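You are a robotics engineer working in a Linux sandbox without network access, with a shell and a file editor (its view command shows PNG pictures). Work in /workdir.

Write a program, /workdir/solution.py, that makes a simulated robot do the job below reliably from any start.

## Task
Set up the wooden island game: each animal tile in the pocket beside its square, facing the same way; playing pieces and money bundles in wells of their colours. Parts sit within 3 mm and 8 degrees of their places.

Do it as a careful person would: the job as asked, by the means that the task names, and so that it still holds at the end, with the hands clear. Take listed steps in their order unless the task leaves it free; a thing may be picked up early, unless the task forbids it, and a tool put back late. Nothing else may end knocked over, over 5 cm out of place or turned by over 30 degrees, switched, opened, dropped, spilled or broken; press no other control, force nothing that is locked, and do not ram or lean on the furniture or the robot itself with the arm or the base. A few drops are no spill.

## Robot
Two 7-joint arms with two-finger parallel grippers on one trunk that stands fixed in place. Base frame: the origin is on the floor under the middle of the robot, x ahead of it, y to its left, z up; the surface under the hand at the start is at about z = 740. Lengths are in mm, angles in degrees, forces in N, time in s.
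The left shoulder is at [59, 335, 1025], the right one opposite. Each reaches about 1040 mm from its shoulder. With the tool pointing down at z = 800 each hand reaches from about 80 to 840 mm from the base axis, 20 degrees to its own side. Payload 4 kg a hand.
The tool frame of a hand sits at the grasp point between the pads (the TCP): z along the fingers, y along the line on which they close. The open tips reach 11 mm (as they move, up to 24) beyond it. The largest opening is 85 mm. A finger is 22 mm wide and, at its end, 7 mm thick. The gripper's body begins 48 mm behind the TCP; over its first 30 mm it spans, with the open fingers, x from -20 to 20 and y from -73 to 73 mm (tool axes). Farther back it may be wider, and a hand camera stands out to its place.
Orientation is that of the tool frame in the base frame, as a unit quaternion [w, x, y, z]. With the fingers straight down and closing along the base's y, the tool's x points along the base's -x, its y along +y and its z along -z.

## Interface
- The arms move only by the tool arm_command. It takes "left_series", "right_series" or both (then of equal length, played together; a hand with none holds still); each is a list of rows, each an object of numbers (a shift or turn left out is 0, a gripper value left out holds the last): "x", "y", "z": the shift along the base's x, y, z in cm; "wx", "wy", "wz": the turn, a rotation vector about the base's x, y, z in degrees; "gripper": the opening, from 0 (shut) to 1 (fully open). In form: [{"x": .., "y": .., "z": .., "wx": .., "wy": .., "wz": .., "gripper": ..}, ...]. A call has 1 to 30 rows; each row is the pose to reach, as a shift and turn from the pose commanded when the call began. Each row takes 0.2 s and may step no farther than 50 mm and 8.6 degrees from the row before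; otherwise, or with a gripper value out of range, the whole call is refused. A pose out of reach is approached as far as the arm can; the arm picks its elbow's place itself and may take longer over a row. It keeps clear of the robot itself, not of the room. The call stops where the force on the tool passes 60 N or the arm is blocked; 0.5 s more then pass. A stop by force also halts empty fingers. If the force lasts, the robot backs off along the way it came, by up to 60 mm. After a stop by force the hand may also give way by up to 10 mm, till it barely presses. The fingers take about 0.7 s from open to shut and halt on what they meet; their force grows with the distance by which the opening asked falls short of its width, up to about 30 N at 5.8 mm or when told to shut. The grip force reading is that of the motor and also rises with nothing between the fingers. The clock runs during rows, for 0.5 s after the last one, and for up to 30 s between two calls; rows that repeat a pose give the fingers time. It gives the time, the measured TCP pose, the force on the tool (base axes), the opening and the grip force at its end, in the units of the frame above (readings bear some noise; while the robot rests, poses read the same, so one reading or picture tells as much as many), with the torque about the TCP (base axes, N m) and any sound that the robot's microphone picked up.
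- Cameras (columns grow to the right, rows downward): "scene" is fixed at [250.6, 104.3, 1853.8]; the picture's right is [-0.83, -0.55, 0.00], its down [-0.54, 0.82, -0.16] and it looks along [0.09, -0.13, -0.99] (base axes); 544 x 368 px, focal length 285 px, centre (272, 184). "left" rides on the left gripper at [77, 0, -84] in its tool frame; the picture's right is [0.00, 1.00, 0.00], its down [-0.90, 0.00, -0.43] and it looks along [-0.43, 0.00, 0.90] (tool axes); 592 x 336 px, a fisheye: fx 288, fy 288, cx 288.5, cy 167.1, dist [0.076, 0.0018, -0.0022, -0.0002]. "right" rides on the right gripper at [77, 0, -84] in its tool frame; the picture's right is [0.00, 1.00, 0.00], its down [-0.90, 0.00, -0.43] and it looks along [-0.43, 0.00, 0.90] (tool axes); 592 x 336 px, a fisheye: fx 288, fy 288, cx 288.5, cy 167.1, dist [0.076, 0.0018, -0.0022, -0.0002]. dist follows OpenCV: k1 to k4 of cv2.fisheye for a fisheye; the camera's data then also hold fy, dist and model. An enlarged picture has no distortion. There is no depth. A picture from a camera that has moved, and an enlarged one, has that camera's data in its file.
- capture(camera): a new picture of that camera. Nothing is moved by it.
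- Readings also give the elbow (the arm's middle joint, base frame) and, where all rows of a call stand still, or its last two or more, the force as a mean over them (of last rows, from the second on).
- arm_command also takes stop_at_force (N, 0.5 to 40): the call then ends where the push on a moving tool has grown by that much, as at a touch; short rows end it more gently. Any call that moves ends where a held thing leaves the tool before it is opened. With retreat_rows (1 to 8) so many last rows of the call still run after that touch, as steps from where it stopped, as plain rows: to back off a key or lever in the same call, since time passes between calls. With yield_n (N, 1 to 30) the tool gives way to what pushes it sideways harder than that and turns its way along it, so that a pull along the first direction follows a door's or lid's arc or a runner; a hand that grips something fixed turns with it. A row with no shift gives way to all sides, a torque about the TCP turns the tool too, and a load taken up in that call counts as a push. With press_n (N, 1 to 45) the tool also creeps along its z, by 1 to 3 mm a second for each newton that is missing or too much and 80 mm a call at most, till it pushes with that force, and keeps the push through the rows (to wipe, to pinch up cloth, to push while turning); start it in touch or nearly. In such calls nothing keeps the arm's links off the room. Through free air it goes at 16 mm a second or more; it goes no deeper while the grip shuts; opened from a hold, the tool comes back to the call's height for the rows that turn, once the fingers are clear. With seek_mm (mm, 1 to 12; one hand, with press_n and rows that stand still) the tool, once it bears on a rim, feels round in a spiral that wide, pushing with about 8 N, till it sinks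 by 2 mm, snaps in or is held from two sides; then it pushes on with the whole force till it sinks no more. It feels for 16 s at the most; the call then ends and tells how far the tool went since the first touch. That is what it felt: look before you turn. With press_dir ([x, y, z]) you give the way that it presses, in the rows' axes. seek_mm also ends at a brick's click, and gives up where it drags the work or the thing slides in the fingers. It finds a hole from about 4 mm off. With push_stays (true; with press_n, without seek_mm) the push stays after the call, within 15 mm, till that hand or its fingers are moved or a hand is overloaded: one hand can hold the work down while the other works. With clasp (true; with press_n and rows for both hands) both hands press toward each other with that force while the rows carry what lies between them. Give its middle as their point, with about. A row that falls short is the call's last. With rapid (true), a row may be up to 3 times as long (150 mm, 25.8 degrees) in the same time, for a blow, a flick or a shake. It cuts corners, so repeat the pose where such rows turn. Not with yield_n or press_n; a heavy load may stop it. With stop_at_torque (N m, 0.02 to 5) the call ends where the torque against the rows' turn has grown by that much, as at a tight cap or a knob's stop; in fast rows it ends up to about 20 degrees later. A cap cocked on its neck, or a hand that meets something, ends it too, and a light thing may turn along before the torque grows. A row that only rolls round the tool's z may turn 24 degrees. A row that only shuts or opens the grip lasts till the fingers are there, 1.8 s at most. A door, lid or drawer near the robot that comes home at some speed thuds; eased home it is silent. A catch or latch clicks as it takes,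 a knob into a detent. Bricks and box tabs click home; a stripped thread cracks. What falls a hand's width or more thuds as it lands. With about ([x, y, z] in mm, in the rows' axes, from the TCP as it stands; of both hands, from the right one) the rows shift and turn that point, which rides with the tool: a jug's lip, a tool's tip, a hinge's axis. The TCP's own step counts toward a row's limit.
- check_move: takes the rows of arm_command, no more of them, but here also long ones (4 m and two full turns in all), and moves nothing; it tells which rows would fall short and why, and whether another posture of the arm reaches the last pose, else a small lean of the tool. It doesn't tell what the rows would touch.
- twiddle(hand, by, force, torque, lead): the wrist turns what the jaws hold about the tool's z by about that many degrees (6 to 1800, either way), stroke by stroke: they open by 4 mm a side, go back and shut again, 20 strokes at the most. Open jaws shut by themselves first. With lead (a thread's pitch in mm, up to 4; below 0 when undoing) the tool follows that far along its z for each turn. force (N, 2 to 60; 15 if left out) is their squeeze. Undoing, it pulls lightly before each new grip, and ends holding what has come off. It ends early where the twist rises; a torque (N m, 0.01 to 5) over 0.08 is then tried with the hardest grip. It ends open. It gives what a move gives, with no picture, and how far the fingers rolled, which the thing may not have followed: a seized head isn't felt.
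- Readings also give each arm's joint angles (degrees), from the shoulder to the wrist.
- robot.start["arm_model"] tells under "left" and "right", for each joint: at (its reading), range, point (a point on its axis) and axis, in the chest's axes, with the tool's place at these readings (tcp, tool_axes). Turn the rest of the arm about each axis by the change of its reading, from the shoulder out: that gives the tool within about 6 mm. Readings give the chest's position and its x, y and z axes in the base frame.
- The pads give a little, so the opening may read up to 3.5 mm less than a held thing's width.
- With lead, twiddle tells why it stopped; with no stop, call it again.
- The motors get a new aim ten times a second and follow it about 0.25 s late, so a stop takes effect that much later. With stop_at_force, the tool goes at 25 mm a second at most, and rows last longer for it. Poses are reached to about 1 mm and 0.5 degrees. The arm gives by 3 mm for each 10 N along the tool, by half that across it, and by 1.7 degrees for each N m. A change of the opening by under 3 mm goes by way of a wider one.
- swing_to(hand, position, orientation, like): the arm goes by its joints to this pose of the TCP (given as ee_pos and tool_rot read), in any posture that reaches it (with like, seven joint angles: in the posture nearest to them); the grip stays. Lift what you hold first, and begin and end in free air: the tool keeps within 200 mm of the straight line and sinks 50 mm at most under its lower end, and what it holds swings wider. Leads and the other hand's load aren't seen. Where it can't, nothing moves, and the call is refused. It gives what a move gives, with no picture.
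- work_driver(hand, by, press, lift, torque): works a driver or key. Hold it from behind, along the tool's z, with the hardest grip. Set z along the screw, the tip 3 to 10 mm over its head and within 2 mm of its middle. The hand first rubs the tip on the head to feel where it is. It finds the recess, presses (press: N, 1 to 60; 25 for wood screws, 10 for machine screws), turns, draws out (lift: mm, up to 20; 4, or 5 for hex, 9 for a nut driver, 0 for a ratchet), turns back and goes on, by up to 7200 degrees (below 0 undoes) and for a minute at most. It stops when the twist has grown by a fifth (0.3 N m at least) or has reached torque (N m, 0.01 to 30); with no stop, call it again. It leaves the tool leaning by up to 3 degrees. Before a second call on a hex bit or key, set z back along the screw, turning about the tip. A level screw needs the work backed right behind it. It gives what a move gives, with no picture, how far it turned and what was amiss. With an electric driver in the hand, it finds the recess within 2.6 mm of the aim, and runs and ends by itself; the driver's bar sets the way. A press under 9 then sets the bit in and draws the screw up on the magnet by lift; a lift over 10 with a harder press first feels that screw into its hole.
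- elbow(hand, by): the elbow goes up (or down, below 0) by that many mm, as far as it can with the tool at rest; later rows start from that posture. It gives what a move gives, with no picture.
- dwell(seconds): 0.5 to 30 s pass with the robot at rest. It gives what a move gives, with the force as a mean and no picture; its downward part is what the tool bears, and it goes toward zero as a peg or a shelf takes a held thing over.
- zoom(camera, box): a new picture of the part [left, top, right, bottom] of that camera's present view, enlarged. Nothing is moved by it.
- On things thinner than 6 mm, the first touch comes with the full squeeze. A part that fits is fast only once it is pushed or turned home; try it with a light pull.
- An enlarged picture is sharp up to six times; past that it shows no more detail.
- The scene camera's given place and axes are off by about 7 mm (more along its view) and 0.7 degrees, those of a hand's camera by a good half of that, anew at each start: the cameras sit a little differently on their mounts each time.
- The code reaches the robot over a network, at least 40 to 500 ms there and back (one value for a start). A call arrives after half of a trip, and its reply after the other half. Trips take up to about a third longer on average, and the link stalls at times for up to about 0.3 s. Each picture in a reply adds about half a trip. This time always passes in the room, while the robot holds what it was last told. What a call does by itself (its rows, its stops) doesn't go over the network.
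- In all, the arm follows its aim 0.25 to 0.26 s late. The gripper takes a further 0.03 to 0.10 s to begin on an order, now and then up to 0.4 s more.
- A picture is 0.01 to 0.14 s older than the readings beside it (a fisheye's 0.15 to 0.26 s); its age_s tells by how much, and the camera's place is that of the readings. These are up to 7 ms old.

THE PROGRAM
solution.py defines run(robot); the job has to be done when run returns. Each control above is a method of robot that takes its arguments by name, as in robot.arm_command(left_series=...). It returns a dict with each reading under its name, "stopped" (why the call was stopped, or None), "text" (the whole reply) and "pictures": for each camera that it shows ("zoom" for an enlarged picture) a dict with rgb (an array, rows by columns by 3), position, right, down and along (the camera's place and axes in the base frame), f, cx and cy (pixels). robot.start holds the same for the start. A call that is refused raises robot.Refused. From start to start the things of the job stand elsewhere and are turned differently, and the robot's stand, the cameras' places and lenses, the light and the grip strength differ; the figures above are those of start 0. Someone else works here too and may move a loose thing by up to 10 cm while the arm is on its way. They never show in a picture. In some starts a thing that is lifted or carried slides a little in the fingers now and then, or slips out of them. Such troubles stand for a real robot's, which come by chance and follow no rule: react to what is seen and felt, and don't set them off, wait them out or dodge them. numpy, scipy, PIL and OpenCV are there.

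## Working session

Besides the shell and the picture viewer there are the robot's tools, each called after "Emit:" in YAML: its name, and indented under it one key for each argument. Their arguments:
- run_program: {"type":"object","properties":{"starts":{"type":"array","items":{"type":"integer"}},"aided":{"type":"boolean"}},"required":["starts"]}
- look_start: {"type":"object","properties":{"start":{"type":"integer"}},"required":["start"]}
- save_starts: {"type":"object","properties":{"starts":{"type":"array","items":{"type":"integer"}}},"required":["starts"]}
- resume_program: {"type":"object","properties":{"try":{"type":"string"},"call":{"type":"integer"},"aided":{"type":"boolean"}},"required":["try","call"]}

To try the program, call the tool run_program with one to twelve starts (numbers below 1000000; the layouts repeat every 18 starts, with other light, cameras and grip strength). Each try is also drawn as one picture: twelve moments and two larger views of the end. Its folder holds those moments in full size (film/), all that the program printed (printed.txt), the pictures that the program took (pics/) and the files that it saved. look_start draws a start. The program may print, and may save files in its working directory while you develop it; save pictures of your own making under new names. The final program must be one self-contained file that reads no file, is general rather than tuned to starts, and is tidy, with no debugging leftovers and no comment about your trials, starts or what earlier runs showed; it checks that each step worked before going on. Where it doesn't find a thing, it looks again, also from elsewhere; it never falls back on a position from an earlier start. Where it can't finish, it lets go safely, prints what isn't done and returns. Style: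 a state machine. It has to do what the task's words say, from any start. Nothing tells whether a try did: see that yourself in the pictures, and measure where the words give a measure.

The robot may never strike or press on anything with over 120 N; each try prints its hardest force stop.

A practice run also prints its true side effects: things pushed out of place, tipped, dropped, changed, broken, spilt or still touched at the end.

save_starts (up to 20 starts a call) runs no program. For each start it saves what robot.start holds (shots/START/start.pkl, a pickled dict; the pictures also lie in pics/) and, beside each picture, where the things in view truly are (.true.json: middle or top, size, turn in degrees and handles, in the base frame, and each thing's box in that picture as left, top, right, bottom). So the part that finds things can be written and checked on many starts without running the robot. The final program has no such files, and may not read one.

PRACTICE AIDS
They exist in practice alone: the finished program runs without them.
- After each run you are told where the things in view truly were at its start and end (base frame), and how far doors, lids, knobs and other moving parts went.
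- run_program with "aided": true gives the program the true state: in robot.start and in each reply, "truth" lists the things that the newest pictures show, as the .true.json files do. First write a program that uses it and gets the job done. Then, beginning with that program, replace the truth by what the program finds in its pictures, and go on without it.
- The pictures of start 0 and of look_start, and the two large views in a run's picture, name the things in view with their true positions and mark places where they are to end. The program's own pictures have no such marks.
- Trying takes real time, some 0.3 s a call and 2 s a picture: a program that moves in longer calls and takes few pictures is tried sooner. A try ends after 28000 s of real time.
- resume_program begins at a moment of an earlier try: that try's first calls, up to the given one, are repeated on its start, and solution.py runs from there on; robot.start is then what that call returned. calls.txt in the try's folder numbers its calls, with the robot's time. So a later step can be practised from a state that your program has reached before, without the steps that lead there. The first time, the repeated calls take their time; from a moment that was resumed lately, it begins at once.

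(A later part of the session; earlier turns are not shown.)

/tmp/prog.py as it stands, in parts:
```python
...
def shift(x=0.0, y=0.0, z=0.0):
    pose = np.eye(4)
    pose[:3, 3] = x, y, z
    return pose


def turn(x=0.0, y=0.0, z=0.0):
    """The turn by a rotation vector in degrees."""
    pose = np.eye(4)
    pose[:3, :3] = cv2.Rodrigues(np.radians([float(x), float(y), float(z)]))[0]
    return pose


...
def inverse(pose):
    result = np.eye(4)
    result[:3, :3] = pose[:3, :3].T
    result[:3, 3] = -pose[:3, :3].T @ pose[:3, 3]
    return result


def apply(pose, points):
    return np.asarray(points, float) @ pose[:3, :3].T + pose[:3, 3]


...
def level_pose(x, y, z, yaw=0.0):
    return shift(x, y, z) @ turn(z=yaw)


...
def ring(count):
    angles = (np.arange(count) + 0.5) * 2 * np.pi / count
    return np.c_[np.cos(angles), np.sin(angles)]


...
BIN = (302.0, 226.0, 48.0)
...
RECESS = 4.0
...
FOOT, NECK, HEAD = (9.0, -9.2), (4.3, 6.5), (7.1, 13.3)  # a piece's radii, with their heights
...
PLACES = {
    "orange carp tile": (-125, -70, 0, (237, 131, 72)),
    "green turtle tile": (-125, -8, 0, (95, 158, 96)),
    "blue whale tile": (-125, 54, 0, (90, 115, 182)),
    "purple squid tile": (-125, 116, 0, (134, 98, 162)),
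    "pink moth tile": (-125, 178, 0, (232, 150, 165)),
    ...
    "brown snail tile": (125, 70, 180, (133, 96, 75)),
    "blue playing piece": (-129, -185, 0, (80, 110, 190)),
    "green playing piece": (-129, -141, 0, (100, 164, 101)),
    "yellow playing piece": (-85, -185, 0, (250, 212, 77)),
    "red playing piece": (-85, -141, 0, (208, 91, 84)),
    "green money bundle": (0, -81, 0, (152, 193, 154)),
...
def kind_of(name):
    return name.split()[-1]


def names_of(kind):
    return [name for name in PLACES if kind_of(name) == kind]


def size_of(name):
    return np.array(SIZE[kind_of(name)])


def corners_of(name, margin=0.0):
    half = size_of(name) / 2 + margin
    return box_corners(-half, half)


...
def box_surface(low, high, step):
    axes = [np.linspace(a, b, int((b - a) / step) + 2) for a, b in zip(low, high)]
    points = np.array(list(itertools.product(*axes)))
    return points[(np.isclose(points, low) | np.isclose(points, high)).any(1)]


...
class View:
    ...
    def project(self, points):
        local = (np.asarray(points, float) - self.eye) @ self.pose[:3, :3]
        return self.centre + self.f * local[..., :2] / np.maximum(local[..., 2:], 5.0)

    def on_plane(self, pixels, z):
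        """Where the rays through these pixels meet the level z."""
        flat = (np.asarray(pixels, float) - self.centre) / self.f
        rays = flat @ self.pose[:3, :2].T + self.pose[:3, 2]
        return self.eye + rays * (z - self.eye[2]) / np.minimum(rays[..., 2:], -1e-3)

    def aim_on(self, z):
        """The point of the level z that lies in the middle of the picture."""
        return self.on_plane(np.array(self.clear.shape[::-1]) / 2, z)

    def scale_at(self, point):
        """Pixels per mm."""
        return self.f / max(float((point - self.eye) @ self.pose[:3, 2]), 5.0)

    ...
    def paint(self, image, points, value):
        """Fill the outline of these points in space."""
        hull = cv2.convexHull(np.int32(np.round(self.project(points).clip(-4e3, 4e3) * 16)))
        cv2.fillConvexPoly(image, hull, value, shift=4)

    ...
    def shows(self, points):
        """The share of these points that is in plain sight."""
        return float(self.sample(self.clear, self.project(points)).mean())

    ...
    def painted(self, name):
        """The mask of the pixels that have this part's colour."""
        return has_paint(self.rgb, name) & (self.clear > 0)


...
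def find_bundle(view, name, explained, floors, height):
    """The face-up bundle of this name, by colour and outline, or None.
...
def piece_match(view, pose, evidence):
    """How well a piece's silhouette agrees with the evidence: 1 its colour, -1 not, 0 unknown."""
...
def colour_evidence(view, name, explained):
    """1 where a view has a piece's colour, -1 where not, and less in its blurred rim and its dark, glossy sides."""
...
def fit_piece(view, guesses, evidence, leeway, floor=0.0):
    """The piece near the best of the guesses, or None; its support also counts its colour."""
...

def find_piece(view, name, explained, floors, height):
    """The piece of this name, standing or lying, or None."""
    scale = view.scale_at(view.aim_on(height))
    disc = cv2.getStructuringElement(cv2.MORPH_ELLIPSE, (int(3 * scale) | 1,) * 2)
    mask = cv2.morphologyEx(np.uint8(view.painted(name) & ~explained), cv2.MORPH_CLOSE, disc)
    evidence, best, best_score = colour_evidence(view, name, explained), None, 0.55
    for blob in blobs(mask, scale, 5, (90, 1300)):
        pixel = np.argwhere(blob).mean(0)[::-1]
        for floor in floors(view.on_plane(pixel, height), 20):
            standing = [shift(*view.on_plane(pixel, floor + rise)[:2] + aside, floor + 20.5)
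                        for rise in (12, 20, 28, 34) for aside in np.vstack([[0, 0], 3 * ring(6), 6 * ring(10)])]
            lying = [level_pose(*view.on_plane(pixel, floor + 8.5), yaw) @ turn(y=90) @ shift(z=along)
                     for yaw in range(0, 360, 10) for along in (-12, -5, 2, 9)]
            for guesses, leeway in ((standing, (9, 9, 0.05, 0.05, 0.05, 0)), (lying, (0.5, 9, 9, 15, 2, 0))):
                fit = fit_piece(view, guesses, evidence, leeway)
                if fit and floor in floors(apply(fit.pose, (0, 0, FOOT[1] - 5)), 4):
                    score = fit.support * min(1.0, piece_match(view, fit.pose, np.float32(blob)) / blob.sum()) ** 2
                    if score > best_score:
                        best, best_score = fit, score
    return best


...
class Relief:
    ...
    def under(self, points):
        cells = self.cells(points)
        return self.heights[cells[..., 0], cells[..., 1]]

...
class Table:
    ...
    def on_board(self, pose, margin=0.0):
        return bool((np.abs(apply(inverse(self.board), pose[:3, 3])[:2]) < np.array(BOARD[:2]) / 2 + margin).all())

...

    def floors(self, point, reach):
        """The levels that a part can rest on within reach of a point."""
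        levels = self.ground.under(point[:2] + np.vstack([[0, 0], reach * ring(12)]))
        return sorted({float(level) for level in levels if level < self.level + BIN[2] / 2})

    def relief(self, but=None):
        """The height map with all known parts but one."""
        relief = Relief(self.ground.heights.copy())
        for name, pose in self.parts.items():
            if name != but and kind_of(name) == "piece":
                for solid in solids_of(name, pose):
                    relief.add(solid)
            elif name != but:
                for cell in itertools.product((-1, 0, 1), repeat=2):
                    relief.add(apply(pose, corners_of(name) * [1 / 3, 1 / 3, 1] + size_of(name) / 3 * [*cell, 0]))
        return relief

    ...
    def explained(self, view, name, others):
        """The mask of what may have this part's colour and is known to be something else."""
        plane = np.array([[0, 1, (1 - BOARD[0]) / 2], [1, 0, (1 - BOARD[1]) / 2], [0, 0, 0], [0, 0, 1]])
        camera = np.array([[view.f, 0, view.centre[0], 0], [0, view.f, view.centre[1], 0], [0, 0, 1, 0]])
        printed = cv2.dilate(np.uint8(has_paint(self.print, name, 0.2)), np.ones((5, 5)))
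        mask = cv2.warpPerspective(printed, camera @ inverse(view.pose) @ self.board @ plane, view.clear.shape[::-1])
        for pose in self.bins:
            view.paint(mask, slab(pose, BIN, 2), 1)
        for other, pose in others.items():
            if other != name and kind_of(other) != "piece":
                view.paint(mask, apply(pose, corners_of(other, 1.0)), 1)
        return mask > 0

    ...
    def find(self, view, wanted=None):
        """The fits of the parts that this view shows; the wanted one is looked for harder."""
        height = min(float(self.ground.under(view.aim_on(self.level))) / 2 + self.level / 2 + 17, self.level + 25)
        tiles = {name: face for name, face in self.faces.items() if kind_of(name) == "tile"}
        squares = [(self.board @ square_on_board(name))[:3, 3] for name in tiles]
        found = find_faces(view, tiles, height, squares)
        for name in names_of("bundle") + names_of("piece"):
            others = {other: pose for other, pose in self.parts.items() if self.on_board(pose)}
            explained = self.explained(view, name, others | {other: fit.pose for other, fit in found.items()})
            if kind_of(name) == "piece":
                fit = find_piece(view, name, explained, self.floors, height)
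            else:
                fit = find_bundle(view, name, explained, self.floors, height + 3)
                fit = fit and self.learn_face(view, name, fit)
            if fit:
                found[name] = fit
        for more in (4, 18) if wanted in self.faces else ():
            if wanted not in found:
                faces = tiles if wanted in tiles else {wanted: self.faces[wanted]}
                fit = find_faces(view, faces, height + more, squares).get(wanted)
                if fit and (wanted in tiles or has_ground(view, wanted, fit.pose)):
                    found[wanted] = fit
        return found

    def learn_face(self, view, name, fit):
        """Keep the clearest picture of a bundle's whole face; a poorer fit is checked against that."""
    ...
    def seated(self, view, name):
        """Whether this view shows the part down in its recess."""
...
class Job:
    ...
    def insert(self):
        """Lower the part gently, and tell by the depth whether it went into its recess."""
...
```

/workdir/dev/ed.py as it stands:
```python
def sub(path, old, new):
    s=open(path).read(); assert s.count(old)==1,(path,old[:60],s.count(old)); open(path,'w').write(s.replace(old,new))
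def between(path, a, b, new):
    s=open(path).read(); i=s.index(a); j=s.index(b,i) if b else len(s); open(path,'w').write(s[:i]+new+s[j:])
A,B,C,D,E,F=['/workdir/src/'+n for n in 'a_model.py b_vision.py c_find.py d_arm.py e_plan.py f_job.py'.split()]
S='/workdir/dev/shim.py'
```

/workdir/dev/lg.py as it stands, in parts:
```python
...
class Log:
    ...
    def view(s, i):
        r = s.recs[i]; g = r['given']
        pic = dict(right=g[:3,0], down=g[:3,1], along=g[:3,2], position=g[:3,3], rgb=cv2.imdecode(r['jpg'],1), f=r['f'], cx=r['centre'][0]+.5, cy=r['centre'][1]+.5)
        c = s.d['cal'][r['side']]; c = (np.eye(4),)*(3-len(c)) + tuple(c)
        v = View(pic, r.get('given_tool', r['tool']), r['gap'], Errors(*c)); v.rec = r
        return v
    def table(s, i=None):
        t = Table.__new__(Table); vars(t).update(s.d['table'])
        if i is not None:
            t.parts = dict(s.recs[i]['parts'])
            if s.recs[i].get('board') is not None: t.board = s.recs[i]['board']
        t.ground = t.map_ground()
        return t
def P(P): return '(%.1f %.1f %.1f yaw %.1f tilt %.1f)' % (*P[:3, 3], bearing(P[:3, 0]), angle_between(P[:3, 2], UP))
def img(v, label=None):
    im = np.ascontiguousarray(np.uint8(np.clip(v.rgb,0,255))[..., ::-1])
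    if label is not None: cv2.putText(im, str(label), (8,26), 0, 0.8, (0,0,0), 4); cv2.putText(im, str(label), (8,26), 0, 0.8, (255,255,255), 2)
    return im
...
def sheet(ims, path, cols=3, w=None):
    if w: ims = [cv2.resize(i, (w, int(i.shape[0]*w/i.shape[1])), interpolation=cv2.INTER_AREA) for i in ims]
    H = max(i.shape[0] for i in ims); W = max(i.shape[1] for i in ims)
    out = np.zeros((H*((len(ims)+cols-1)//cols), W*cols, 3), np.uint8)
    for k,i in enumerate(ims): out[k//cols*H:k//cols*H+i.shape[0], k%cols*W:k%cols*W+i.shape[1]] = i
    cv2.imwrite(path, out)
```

View /workdir/pics/s1.png

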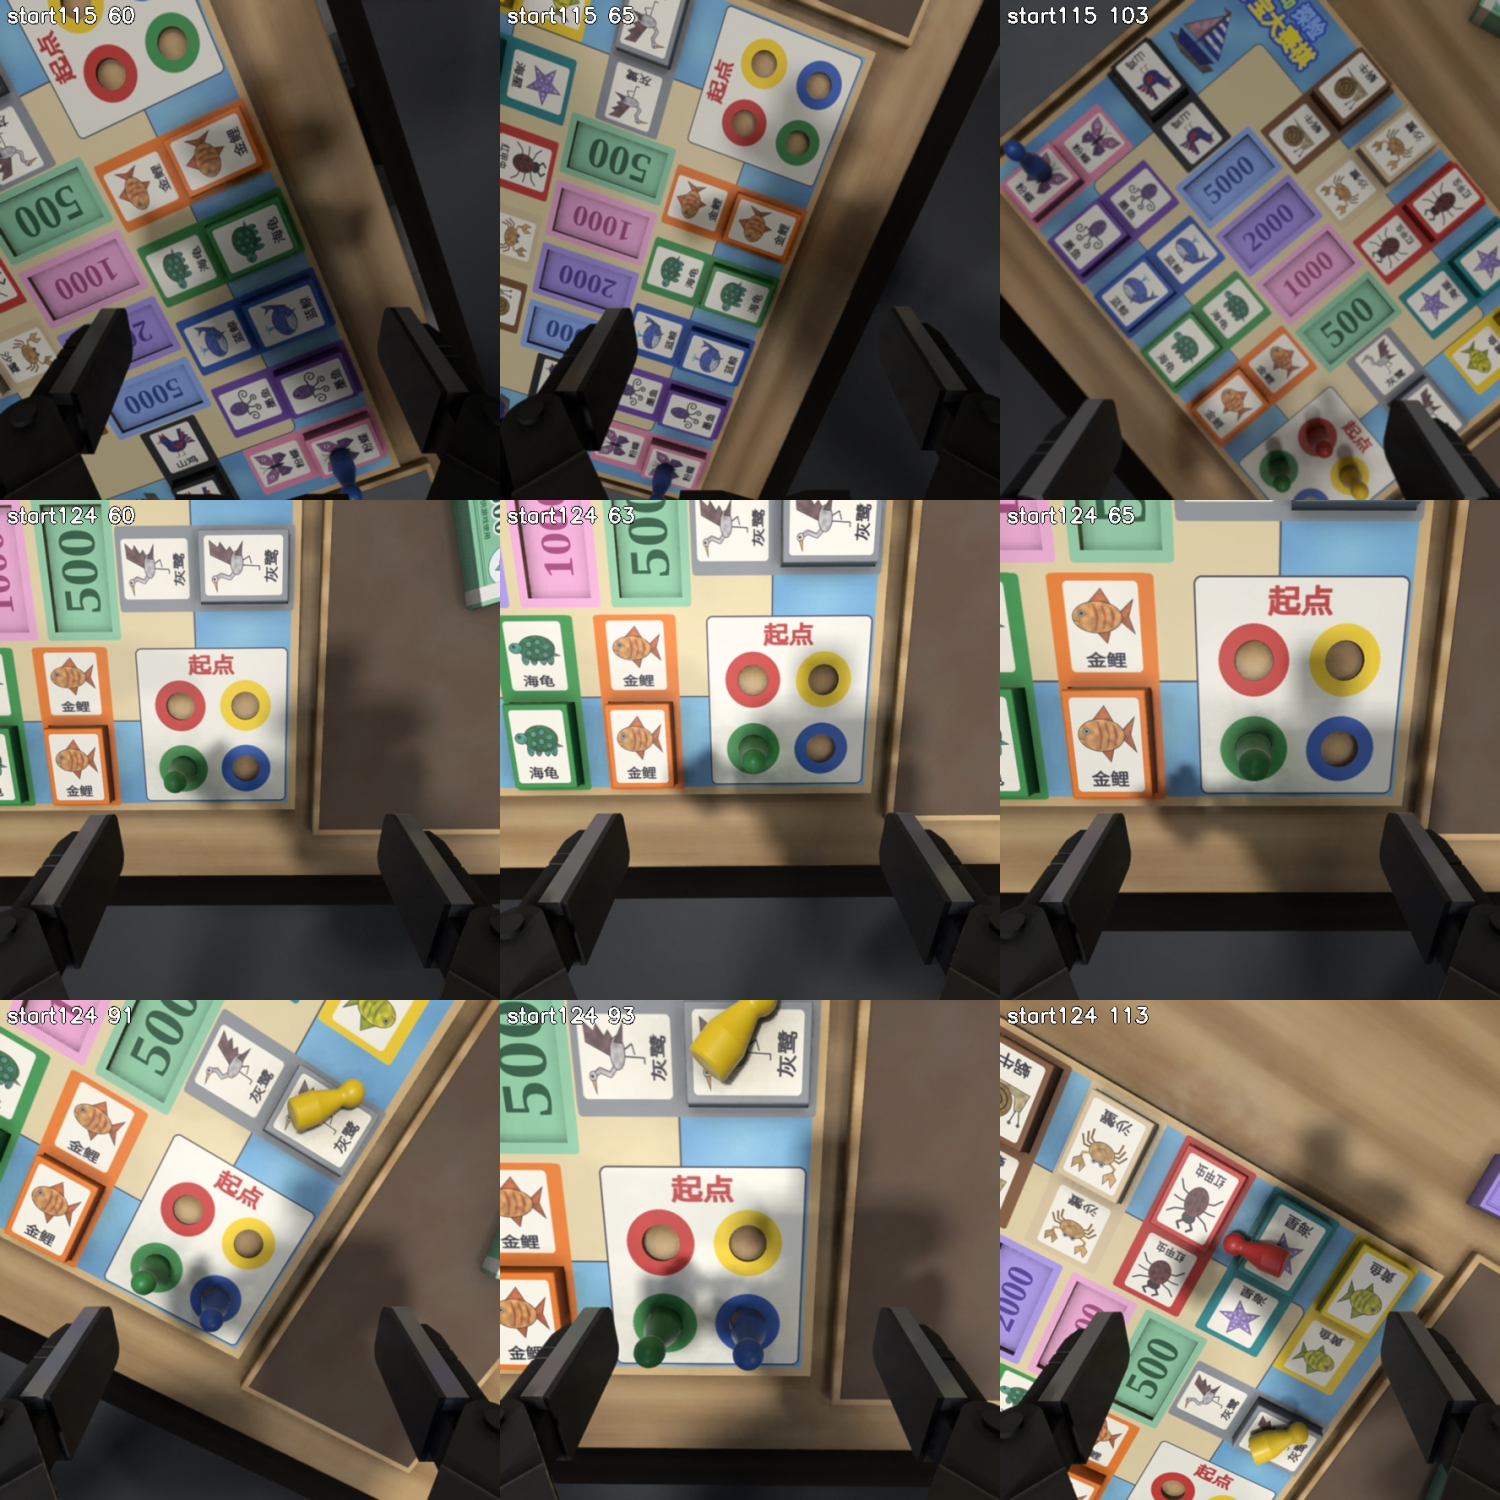

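```bash
cd /workdir && PYTHONPATH=dev python3 - <<'EOF'
from ed import *
between(E, '    def floors(self, point, reach):', '    def relief(self, but=None):', '''    def floors(self, point, reach, others):
        """The levels that a part can rest on within reach of a point, the tops of other parts included."""
        points = np.c_[point[:2] + np.vstack([[0, 0], reach * ring(12)]), np.full(13, self.level)]
        levels = self.ground.under(points)
        for name, pose in others.items():
            over = (np.abs(apply(inverse(pose), points)[:, :2]) < size_of(name)[:2] / 2).all(1)
            levels[over] = pose[2, 3] + size_of(name)[2] / 2
        return sorted({float(level) for level in levels if level < self.level + BIN[2] - 5})

''')
sub(E, '''        for other, pose in others.items():
            if other != name and kind_of(other) != "piece":
                view.paint(mask, apply(pose, corners_of(other, 1.0)), 1)
''', '''        for other, pose in others.items():
            view.paint(mask, apply(pose, corners_of(other, 1.0)), 1)
''')
sub(E, '''            others = {other: pose for other, pose in self.parts.items() if self.on_board(pose)}
            explained = self.explained(view, name, others | {other: fit.pose for other, fit in found.items()})
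            if kind_of(name) == "piece":
                fit = find_piece(view, name, explained, self.floors, height)
            else:
                fit = find_bundle(view, name, explained, self.floors, height + 3)
                fit = fit and self.learn_face(view, name, fit)
''', '''            others = {other: pose for other, pose in self.parts.items() if self.on_board(pose)}
            others |= {other: fit.pose for other, fit in found.items()}
            others = {other: pose for other, pose in others.items() if other != name and kind_of(other) != "piece"}
            explained, floors = self.explained(view, name, others), functools.partial(self.floors, others=others)
            if kind_of(name) == "piece":
                fit = find_piece(view, name, explained, floors, height)
                if not fit and name == wanted:
                    fit = find_piece(view, name, self.explained(view, name, {}), floors, height + 8, 0.7)
            else:
                fit = find_bundle(view, name, explained, floors, height + 3)
                fit = fit and self.learn_face(view, name, fit)
''')
sub(C, '''def find_piece(view, name, explained, floors, height):
    """The piece of this name, standing or lying, or None."""''', '''def find_piece(view, name, explained, floors, height, least=0.55):
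    """The piece of this name, standing or lying, or None; least is the score that it has to pass."""''')
sub(C, '''colour_evidence(view, name, explained), None, 0.55''', '''colour_evidence(view, name, explained), None, least''')
EOF
cat > dev/e10.py <<'EOF'
import sys; sys.path.insert(0,'/workdir/dev')
from lg import *
for run,name,ix in (('013_start115','blue playing piece',list(range(58,75))+[103]),('013_start124','yellow playing piece',list(range(88,100))+[112,113]),('013_start124','red playing piece',[111,112,113,114,115])):
    L=Log('runs/'+run)
    for i in ix:
        v=L.view(i);T=L.table(i); t=v.rec['truth'].get(name)
        sh=v.shows(apply(shift(*t['centre']),corners_of(name)*0.5))
        if sh<0.3: continue
        f=T.find(v,name).get(name)
        print(run,i,name,'shows %.1f'%sh,'scale %.1f'%v.scale_at(np.array(t['centre'])),np.array(t['centre']), (P(f.pose),'%.2f'%f.support,f.pose[:3,3]-t['centre']) if f else None)
EOF
python3 dev/e10.py
```

```text
013_start115 59 blue playing piece shows 1.0 scale 2.8 [302. 459. 760.] ('(302.6 459.1 760.0 yaw 0.0 tilt 0.0)', '0.67', array([0.56, 0.13, 0.05]))
013_start115 61 blue playing piece shows 1.0 scale 1.8 [294. 202. 785.] ('(294.8 202.3 785.0 yaw -0.0 tilt 0.0)', '0.77', array([0.78, 0.29, 0.05]))
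013_start115 62 blue playing piece shows 1.0 scale 2.1 [294. 202. 785.] None
013_start115 71 blue playing piece shows 0.4 scale 1.4 [294. 202. 785.] ('(294.3 202.6 785.0 yaw 0.0 tilt 0.0)', '0.81', array([0.3 , 0.63, 0.05]))
013_start115 72 blue playing piece shows 1.0 scale 1.5 [294. 202. 785.] ('(294.4 202.0 785.0 yaw 0.0 tilt 0.0)', '0.77', array([ 0.44, -0.02,  0.05]))
013_start115 103 blue playing piece shows 1.0 scale 1.5 [294. 202. 785.] ('(294.9 202.3 785.0 yaw -0.0 tilt 0.0)', '0.66', array([0.92, 0.28, 0.05]))
013_start124 88 yellow playing piece shows 1.0 scale 1.9 [421. -61. 773.] ('(420.8 -60.9 772.4 yaw 140.7 tilt 90.8)', '0.74', array([-0.2 ,  0.06, -0.61]))
013_start124 89 yellow playing piece shows 1.0 scale 1.7 [421. -61. 773.] ('(421.6 -61.5 772.3 yaw -36.3 tilt 88.2)', '0.88', array([ 0.56, -0.51, -0.74]))
013_start124 91 yellow playing piece shows 1.0 scale 2.2 [421. -61. 773.] ('(420.9 -61.3 772.4 yaw 83.1 tilt 90.5)', '0.72', array([-0.11, -0.27, -0.6 ]))
013_start124 92 yellow playing piece shows 1.0 scale 1.6 [421. -61. 773.] ('(421.2 -61.5 772.4 yaw -171.9 tilt 90.1)', '0.75', array([ 0.19, -0.51, -0.59]))
013_start124 93 yellow playing piece shows 0.8 scale 3.0 [421. -61. 773.] ('(422.8 -62.3 772.5 yaw -60.0 tilt 89.5)', '0.77', array([ 1.83, -1.34, -0.54]))
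013_start124 112 yellow playing piece shows 1.0 scale 1.7 [421. -61. 773.] ('(422.4 -60.8 772.4 yaw -39.2 tilt 88.4)', '0.90', array([ 1.38,  0.24, -0.63]))
013_start124 113 yellow playing piece shows 1.0 scale 1.7 [421. -61. 773.] ('(421.9 -60.7 772.3 yaw -39.1 tilt 88.8)', '0.86', array([ 0.92,  0.32, -0.66]))
013_start124 112 red playing piece shows 1.0 scale 1.9 [528.  21. 771.] None
013_start124 113 red playing piece shows 1.0 scale 1.9 [528.  21. 771.] None
013_start124 114 red playing piece shows 1.0 scale 2.0 [528.  21. 771.] None
013_start124 115 red playing piece shows 1.0 scale 2.0 [528.  21. 771.] None
```

```bash
cd /workdir && cat > dev/x1.py <<'EOF'
import sys; sys.path.insert(0,'/workdir/dev')
from lg import *
L=Log('runs/013_start124'); name='red playing piece'
old=prog.fit_piece
def fp(view,guesses,evidence,leeway,floor=0.0):
    f=old(view,guesses,evidence,leeway,floor); print('   ',leeway,guesses[0][2,3], f and (P(f.pose),f.support)); return f
ims=[]
for i in (112,113,114,115):
    v=L.view(i);T=L.table(i); t=v.rec['truth'][name]; print(i,t)
    others={o:p for o,p in T.parts.items() if T.on_board(p) and kind_of(o)!='piece'}
    prog.fit_piece=fp
    ex=T.explained(v,name,{})
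    f=find_piece(v,name,ex,functools.partial(T.floors,others=others),765,0.3)
    print(f and P(f.pose))
    im=img(v); im2=im.copy(); im2[v.painted(name)&~ex]=(0,255,255); im2[ex]//=2
    c=np.int32(v.project(np.array(t['centre'],float))); c=np.clip(c,110,None)
    ims+=[cv2.resize(x[c[1]-110:c[1]+110,c[0]-110:c[0]+110],(380,380)) for x in (im,im2)]
sheet(ims,'pics/s1.png',4)
EOF
python3 dev/x1.py
```

```text
112 {'name': 'red playing piece', 'centre': [528.0, 21.0, 771.0], 'size': [18.0, 18.0, 41.0], 'yaw': -38.0, 'tilt': 107, 'foot_top_z': [755.0, 788.0]}
    (9, 9, 0.05, 0.05, 0.05, 0) 775.4487915039062 None
    (0.5, 9, 9, 15, 2, 0) 763.4487915039062 ('(527.5 20.8 763.5 yaw -0.6 tilt 90.0)', np.float64(0.7070069671552828))
    (9, 9, 0.05, 0.05, 0.05, 0) 784.4487915039062 ('(535.0 8.4 784.4 yaw 0.0 tilt 0.0)', np.float64(0.5008892276422764))
    (0.5, 9, 9, 15, 2, 0) 772.4487915039062 ('(529.7 19.8 772.4 yaw 29.3 tilt 89.9)', np.float64(0.6410130357161585))
(529.7 19.8 772.4 yaw 29.3 tilt 89.9)
113 {'name': 'red playing piece', 'centre': [528.0, 21.0, 771.0], 'size': [18.0, 18.0, 41.0], 'yaw': -38.0, 'tilt': 107, 'foot_top_z': [755.0, 788.0]}
    (9, 9, 0.05, 0.05, 0.05, 0) 775.4487915039062 None
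    (0.5, 9, 9, 15, 2, 0) 763.4487915039062 ('(527.0 20.4 763.4 yaw 159.7 tilt 89.9)', np.float64(0.8387824831681123))
    (9, 9, 0.05, 0.05, 0.05, 0) 784.4487915039062 None
    (0.5, 9, 9, 15, 2, 0) 772.4487915039062 ('(529.1 20.7 772.4 yaw -174.9 tilt 90.0)', np.float64(0.6133970307100344))
(529.1 20.7 772.4 yaw -174.9 tilt 90.0)
114 {'name': 'red playing piece', 'centre': [528.0, 21.0, 771.0], 'size': [18.0, 18.0, 41.0], 'yaw': -38.0, 'tilt': 107, 'foot_top_z': [755.0, 788.0]}
    (9, 9, 0.05, 0.05, 0.05, 0) 775.4487915039062 None
    (0.5, 9, 9, 15, 2, 0) 763.4487915039062 ('(527.2 20.2 763.4 yaw 36.3 tilt 89.8)', np.float64(0.8069218246102761))
    (9, 9, 0.05, 0.05, 0.05, 0) 784.4487915039062 None
    (0.5, 9, 9, 15, 2, 0) 772.4487915039062 ('(529.2 20.7 772.3 yaw -87.6 tilt 90.4)', np.float64(0.6290229142863148))
(529.2 20.7 772.3 yaw -87.6 tilt 90.4)
115 {'name': 'red playing piece', 'centre': [528.0, 21.0, 771.0], 'size': [18.0, 18.0, 41.0], 'yaw': -38.0, 'tilt': 107, 'foot_top_z': [755.0, 788.0]}
    (9, 9, 0.05, 0.05, 0.05, 0) 775.4487915039062 None
    (0.5, 9, 9, 15, 2, 0) 763.4487915039062 ('(527.2 20.2 763.4 yaw 47.1 tilt 89.8)', np.float64(0.8399740984899566))
    (9, 9, 0.05, 0.05, 0.05, 0) 784.4487915039062 None
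    (0.5, 9, 9, 15, 2, 0) 772.4487915039062 ('(529.3 20.5 772.3 yaw -95.3 tilt 90.3)', np.float64(0.6286161207317189))
(529.3 20.5 772.3 yaw -95.3 tilt 90.3)
```

View /workdir/pics/s1.png

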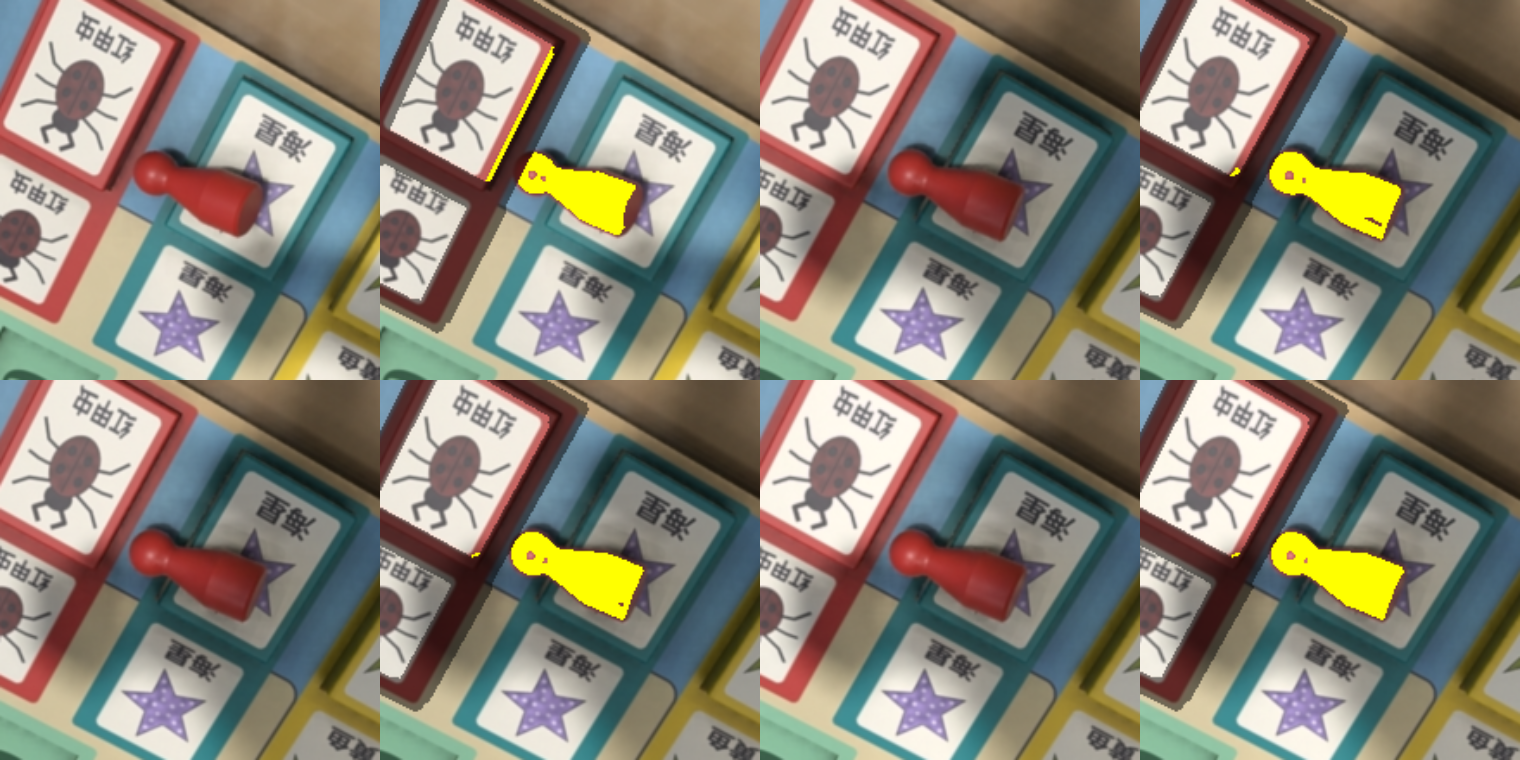

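```bash
cd /workdir && PYTHONPATH=dev python3 - <<'EOF'
from ed import *
between(C, '''        for floor in floors(view.on_plane(pixel, height), 20):
            standing''', None, '''        levels = floors(view.on_plane(pixel, height), 20)
        sag, tilt = (3, 12) if np.ptp(levels or 0) > RECESS + 1 else (0.5, 2)
        for floor in levels:
            standing = [shift(*view.on_plane(pixel, floor + rise)[:2] + aside, floor + 20.5)
                        for rise in (12, 20, 28, 34) for aside in np.vstack([[0, 0], 3 * ring(6), 6 * ring(10)])]
            lying = [level_pose(*view.on_plane(pixel, floor + 8.5), yaw) @ turn(y=90) @ shift(z=along)
                     for yaw in range(0, 360, 10) for along in (-12, -5, 2, 9)]
            for guesses, leeway in ((standing, (9, 9, 0.05, 0.05, 0.05, 0)), (lying, (sag, 9, 9, 15, tilt, 0))):
                fit = fit_piece(view, guesses, evidence, leeway)
                if fit and floor in floors(apply(fit.pose, (0, 0, FOOT[1] - 5)), 4):
                    score = fit.support * min(1.0, piece_match(view, fit.pose, np.float32(blob)) / blob.sum()) ** 2
                    if score > best_score:
                        best, best_score = fit, score
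    return best

''')
EOF
python3 dev/e10.py; cat dev/e4.py; ls runs | tail -40 | tr '\n' ' '
```

```text
013_start115 59 blue playing piece shows 1.0 scale 2.8 [302. 459. 760.] ('(302.6 459.1 760.0 yaw 0.0 tilt 0.0)', '0.67', array([0.56, 0.13, 0.05]))
013_start115 61 blue playing piece shows 1.0 scale 1.8 [294. 202. 785.] ('(294.8 202.3 785.0 yaw -0.0 tilt 0.0)', '0.77', array([0.78, 0.29, 0.05]))
013_start115 62 blue playing piece shows 1.0 scale 2.1 [294. 202. 785.] None
013_start115 71 blue playing piece shows 0.4 scale 1.4 [294. 202. 785.] ('(294.3 202.6 785.0 yaw 0.0 tilt 0.0)', '0.81', array([0.3 , 0.63, 0.05]))
013_start115 72 blue playing piece shows 1.0 scale 1.5 [294. 202. 785.] ('(294.4 202.0 785.0 yaw 0.0 tilt 0.0)', '0.77', array([ 0.44, -0.02,  0.05]))
013_start115 103 blue playing piece shows 1.0 scale 1.5 [294. 202. 785.] ('(294.9 202.3 785.0 yaw -0.0 tilt 0.0)', '0.66', array([0.92, 0.28, 0.05]))
013_start124 88 yellow playing piece shows 1.0 scale 1.9 [421. -61. 773.] ('(421.3 -61.7 770.5 yaw 140.4 tilt 100.8)', '0.85', array([ 0.33, -0.68, -2.53]))
013_start124 89 yellow playing piece shows 1.0 scale 1.7 [421. -61. 773.] ('(421.3 -61.7 771.8 yaw -34.5 tilt 85.3)', '0.92', array([ 0.28, -0.66, -1.21]))
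013_start124 91 yellow playing piece shows 1.0 scale 2.2 [421. -61. 773.] ('(421.5 -61.6 771.4 yaw 128.2 tilt 97.7)', '0.81', array([ 0.45, -0.57, -1.59]))
013_start124 92 yellow playing piece shows 1.0 scale 1.6 [421. -61. 773.] ('(422.1 -61.1 770.0 yaw 145.8 tilt 104.2)', '0.86', array([ 1.1 , -0.13, -3.03]))
013_start124 93 yellow playing piece shows 0.8 scale 3.0 [421. -61. 773.] ('(421.7 -62.0 774.2 yaw -37.9 tilt 86.2)', '0.79', array([ 0.7 , -1.  ,  1.16]))
013_start124 112 yellow playing piece shows 1.0 scale 1.7 [421. -61. 773.] ('(423.0 -60.6 773.2 yaw -37.6 tilt 85.9)', '0.90', array([1.96, 0.44, 0.18]))
013_start124 113 yellow playing piece shows 1.0 scale 1.7 [421. -61. 773.] ('(422.2 -60.4 772.8 yaw -35.1 tilt 84.5)', '0.87', array([ 1.2 ,  0.58, -0.23]))
013_start124 112 red playing piece shows 1.0 scale 1.9 [528.  21. 771.] ('(528.9 21.7 770.3 yaw -79.8 tilt 112.5)', '0.85', array([ 0.95,  0.73, -0.67]))
013_start124 113 red playing piece shows 1.0 scale 1.9 [528.  21. 771.] ('(528.2 21.4 768.4 yaw -79.6 tilt 110.4)', '0.69', array([ 0.16,  0.4 , -2.62]))
013_start124 114 red playing piece shows 1.0 scale 2.0 [528.  21. 771.] ('(528.8 20.6 770.2 yaw -81.2 tilt 100.7)', '0.63', array([ 0.83, -0.39, -0.81]))
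013_start124 115 red playing piece shows 1.0 scale 2.0 [528.  21. 771.] ('(528.4 21.3 768.5 yaw -79.7 tilt 111.1)', '0.71', array([ 0.4 ,  0.27, -2.46]))
import sys; sys.path.insert(0,'/workdir/dev')
from lg import *
import multiprocessing as mp, time, collections
cv2.setNumThreads(1)
def one(run):
    L=Log('runs/'+run); out=[]
    n=next(i for i,r in enumerate(L.recs) if r['board'] is not None)
    T=L.table(n)
    T.bins=[T.board@shift(234.5,y*507,32) for y in (-1,1)]; T.ground=T.map_ground()
    for i,r in enumerate(L.recs):
        if r['held'] is not None: continue
        v=L.view(i)
        if i>=n and kind_of(r['name'])!='piece' and v.f>430: continue
        if i>n+1 and kind_of(r['name'])!='piece' and i%2: continue
        truth=L.recs[n]['truth'] if i<n else L.recs[min(i+1,len(L.recs)-1)]['truth'] if L.recs[min(i+1,len(L.recs)-1)]['held'] is None and False else r['truth']
        T.parts=dict(r['parts'])
        height = min(float(T.ground.under(v.aim_on(T.level))) / 2 + T.level / 2 + 17, T.level + 25)
        others={o:p for o,p in T.parts.items() if T.on_board(p)}
        # tiles as found in the view: use the truth
        for o,t in truth.items():
            if kind_of(o)=='tile' and o not in others and (i*7+len(o))%5: others[o]=level_pose(*t['centre'],t.get('yaw',t.get('turn',0))+90)
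        for name in names_of('piece'):
            if name not in truth or name in r['done']: continue
            c=np.array(truth[name]['centre'],float)
            vis=v.shows(c+box_corners((-10,-10,-15),(10,10,20)))>0.99
            f=find_piece(v,name,T.explained(v,name,others),T.floors,height)
            lying=c[2]-T.ground.under(c)<15
            if f:
                e=f.pose[:3,3]-c
                res='hit' if np.hypot(*e[:2])<7 and (abs(f.pose[2,2])<.7)==lying else 'near' if np.hypot(*e[:2])<25 else 'false'
            else: res='miss' if vis else None
            if res: out.append((res,run,i,name,bool(lying),round(v.scale_at(c),1),f and round(f.support,2),f and e.round(1)))
    return out
if __name__=='__main__':
    t=time.time()
    runs=sys.argv[1:] or ['011_start%d'%s for s in (3,6,7,8,10,13,15,16)]
    with mp.Pool(2) as p: res=sum(p.map(one,runs,1),[])
    pickle.dump(res,open('/tmp/e4.pkl','wb'))
    for name in names_of('piece'): print(name,collections.Counter(r[0] for r in res if r[3]==name))
    print('lying',collections.Counter(r[0] for r in res if r[4]))
    for r in res:
        if r[0]!='hit': print(*r)
    print(time.time()-t)
002_start1 003_start0 004_start0 005_start0 006_start0 007_start0 008_start0 009_start0 010_start0 010_start6 011_start10 011_start13 011_start15 011_start16 011_start3 011_start6 011_start7 011_start8 012_start1 012_start11 012_start12 012_start14 012_start15 012_start16 012_start17 012_start2 012_start4 012_start5 012_start8 012_start9 013_start108 013_start109 013_start111 013_start114 013_start115 013_start118 013_start121 013_start124 
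```

```bash
cd /workdir && cat > dev/e11.py <<'EOF'
import sys; sys.path.insert(0,'/workdir/dev')
from lg import *
import multiprocessing as mp, time, collections
cv2.setNumThreads(1)
def one(run):
    L=Log('runs/'+run); out=[]
    for i,r in enumerate(L.recs):
        if r['held'] is not None or r['board'] is None or len(r['done'])<8: continue
        v=L.view(i); T=L.table(i)
        if v.f>500 and i%2: continue
        if v.shows(apply(T.board,box_surface((-150,-210,0),(150,210,0),30)))<0.1: continue
        truth=r['truth']
        height = min(float(T.ground.under(v.aim_on(T.level))) / 2 + T.level / 2 + 17, T.level + 25)
        others={o:p for o,p in T.parts.items() if T.on_board(p) and kind_of(o)!='piece'}
        for name in names_of('piece'):
            if name not in truth: continue
            c=np.array(truth[name]['centre'],float)
            f=find_piece(v,name,T.explained(v,name,{}),functools.partial(T.floors,others=others),height+8,0.45)
            if f and np.hypot(*(f.pose[:3,3]-c)[:2])>15:
                g=find_piece(v,name,T.explained(v,name,{}),functools.partial(T.floors,others=others),height+8,0.7)
                h=find_piece(v,name,T.explained(v,name,others),functools.partial(T.floors,others=others),height)
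                out.append(('false',run,i,name,round(f.support,2),bool(g),bool(h),apply(inverse(T.board),f.pose[:3,3]).round()))
            else: out.append(('ok',))
        for name in PLACES:
            seat=T.seat(name)
            if name not in r['done'] and name!=r['name'] and v.shows(apply(seat,corners_of(name)))>0.99:
                out.append(('seat!',run,i,name,round(v.scale_at(seat[:3,3]),1)) if T.seated(v,name) else ('empty',))
    return out
if __name__=='__main__':
    t=time.time()
    with mp.Pool(2) as p: res=sum(p.map(one,sys.argv[1:],1),[])
    print(collections.Counter(r[0] for r in res))
    for r in res:
        if len(r)>1: print(*r)
    print(time.time()-t)
EOF
timeout 570 python3 dev/e11.py 013_start115 013_start124 013_start108 013_start111 013_start118 013_start121 012_start4 012_start9 | cut -c1-150 | head -90
```

```text
Counter({'ok': 1272, 'empty': 220, 'false': 52, 'seat!': 7})
false 013_start115 61 green playing piece 0.51 False False [-122.   -4.   30.]
false 013_start115 89 green playing piece 0.6 False False [-106.  -30.    8.]
false 013_start115 104 green playing piece 0.61 False False [-140.   13.    8.]
false 013_start115 120 red playing piece 0.68 False False [112. -74.   8.]
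false 013_start115 124 blue playing piece 0.56 False False [-103.   50.    3.]
false 013_start115 138 yellow playing piece 0.62 False False [ 117. -157.    8.]
false 013_start115 141 green playing piece 0.69 False False [-95. -10.  18.]
false 013_start115 170 red playing piece 0.5 False False [ 90. -50.  18.]
false 013_start115 171 blue playing piece 0.68 False False [-123.   55.   30.]
false 013_start115 171 green playing piece 0.7 False False [-120.  -10.   29.]
false 013_start115 177 yellow playing piece 0.59 False False [ 130. -178.   16.]
false 013_start115 179 green playing piece 0.57 False True [-177. -129.   -9.]
false 013_start115 181 green playing piece 0.68 False True [-173. -154.   -9.]
false 013_start124 71 red playing piece 0.5 False False [ 98. -60.   9.]
false 013_start124 72 yellow playing piece 0.72 True False [  98. -175.    9.]
false 013_start124 72 red playing piece 0.73 True False [ 98. -54.   9.]
seat! 013_start124 82 green playing piece 1.8
seat! 013_start124 86 green playing piece 3.3
seat! 013_start124 91 green playing piece 1.9
seat! 013_start124 92 green playing piece 1.5
seat! 013_start124 93 green playing piece 2.4
seat! 013_start124 100 green playing piece 1.4
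false 013_start124 105 blue playing piece 0.77 True True [-109.   33.    8.]
seat! 013_start124 105 green playing piece 1.4
false 013_start124 111 green playing piece 0.7 False True [-118.    0.   17.]
false 013_start124 126 blue playing piece 0.54 False False [ 25. 348.   2.]
false 013_start124 127 blue playing piece 0.7 False False [-126.   75.    8.]
false 013_start124 139 green playing piece 0.53 False False [   1. -114.   10.]
false 013_start124 157 blue playing piece 0.55 False False [-121.   71.    9.]
false 013_start124 157 yellow playing piece 0.79 True False [ 116. -158.    9.]
false 013_start124 192 yellow playing piece 0.75 True False [  97. -171.    9.]
false 013_start124 206 blue playing piece 0.7 False True [-177. -186.   -9.]
false 013_start124 206 green playing piece 0.74 True True [-177. -131.   -9.]
false 013_start124 211 green playing piece 0.8 True True [-177. -155.   -8.]
false 013_start124 220 blue playing piece 0.77 True True [-109.   34.    9.]
false 013_start124 220 green playing piece 0.64 False False [-120.  -11.   30.]
false 013_start108 54 blue playing piece 0.47 False False [201.  30.  -8.]
false 013_start108 79 green playing piece 0.68 False False [-117.   -2.   18.]
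false 013_start108 104 blue playing piece 0.54 False False [-180. -186.   -9.]
false 013_start108 104 green playing piece 0.6 False True [-180. -131.  -10.]
false 013_start111 65 green playing piece 0.79 True True [-98. -28.  17.]
false 013_start111 77 green playing piece 0.52 False False [ 125. -322.    2.]
false 013_start111 94 blue playing piece 0.55 False False [-103.   50.    4.]
false 013_start111 104 green playing piece 0.72 False False [-107.  -12.   17.]
false 013_start111 108 blue playing piece 0.56 False False [-93.  49.   9.]
false 013_start111 109 yellow playing piece 0.53 False False [ 115. -193.    8.]
false 013_start118 57 green playing piece 0.55 False False [-91. -15.  17.]
false 013_start118 78 blue playing piece 0.5 False False [-100.   50.    6.]
false 013_start118 93 blue playing piece 0.5 False False [-97.  59.   8.]
false 013_start118 95 blue playing piece 0.66 False False [-95.  50.   8.]
false 013_start118 95 red playing piece 0.73 True False [ 99. -48.   9.]
false 013_start118 96 red playing piece 0.68 False False [ 99. -54.  16.]
false 013_start118 99 green playing piece 0.82 False False [-126.    1.    8.]
false 012_start4 85 blue playing piece 0.57 False False [-97.  58.   7.]
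false 012_start4 88 green playing piece 0.48 False False [-93.  -3.  11.]
false 012_start4 90 green playing piece 0.52 False False [-92.  -7.  10.]
false 012_start9 66 green playing piece 0.48 False False [-97. -12.   8.]
false 012_start9 76 blue playing piece 0.57 False True [-178. -184.   -9.]
false 012_start9 76 green playing piece 0.62 False True [-178. -131.   -8.]
385.0988304615021
```

```bash
cd /workdir && diff -r src src_013; ls
```

```text
diff -r src/c_find.py src_013/c_find.py
245,246c245,246
< def find_piece(view, name, explained, floors, height, least=0.55):
<     """The piece of this name, standing or lying, or None; least is the score that it has to pass."""
---
> def find_piece(view, name, explained, floors, height):
>     """The piece of this name, standing or lying, or None."""
250c250
<     evidence, best, best_score = colour_evidence(view, name, explained), None, least
---
>     evidence, best, best_score = colour_evidence(view, name, explained), None, 0.55
253,255c253
<         levels = floors(view.on_plane(pixel, height), 20)
<         sag, tilt = (3, 12) if np.ptp(levels or 0) > RECESS + 1 else (0.5, 2)
<         for floor in levels:
---
>         for floor in floors(view.on_plane(pixel, height), 20):
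260c258
<             for guesses, leeway in ((standing, (9, 9, 0.05, 0.05, 0.05, 0)), (lying, (sag, 9, 9, 15, tilt, 0))):
---
>             for guesses, leeway in ((standing, (9, 9, 0.05, 0.05, 0.05, 0)), (lying, (0.5, 9, 9, 15, 2, 0))):
266a265
> 
diff -r src/e_plan.py src_013/e_plan.py
95,102c95,98
<     def floors(self, point, reach, others):
<         """The levels that a part can rest on within reach of a point, the tops of other parts included."""
<         points = np.c_[point[:2] + np.vstack([[0, 0], reach * ring(12)]), np.full(13, self.level)]
<         levels = self.ground.under(points)
<         for name, pose in others.items():
<             over = (np.abs(apply(inverse(pose), points)[:, :2]) < size_of(name)[:2] / 2).all(1)
<             levels[over] = pose[2, 3] + size_of(name)[2] / 2
<         return sorted({float(level) for level in levels if level < self.level + BIN[2] - 5})
---
>     def floors(self, point, reach):
>         """The levels that a part can rest on within reach of a point."""
>         levels = self.ground.under(point[:2] + np.vstack([[0, 0], reach * ring(12)]))
>         return sorted({float(level) for level in levels if level < self.level + BIN[2] / 2})
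128c124,125
<             view.paint(mask, apply(pose, corners_of(other, 1.0)), 1)
---
>             if other != name and kind_of(other) != "piece":
>                 view.paint(mask, apply(pose, corners_of(other, 1.0)), 1)
142,144c139
<             others |= {other: fit.pose for other, fit in found.items()}
<             others = {other: pose for other, pose in others.items() if other != name and kind_of(other) != "piece"}
<             explained, floors = self.explained(view, name, others), functools.partial(self.floors, others=others)
---
>             explained = self.explained(view, name, others | {other: fit.pose for other, fit in found.items()})
146,148c141
<                 fit = find_piece(view, name, explained, floors, height)
<                 if not fit and name == wanted:
<                     fit = find_piece(view, name, self.explained(view, name, {}), floors, height + 8, 0.7)
---
>                 fit = find_piece(view, name, explained, self.floors, height)
150c143
<                 fit = find_bundle(view, name, explained, floors, height + 3)
---
>                 fit = find_bundle(view, name, explained, self.floors, height + 3)
dev
mk.sh
pics
runs
shots
solution.py
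src
src_011
src_012
src_013
start0
```

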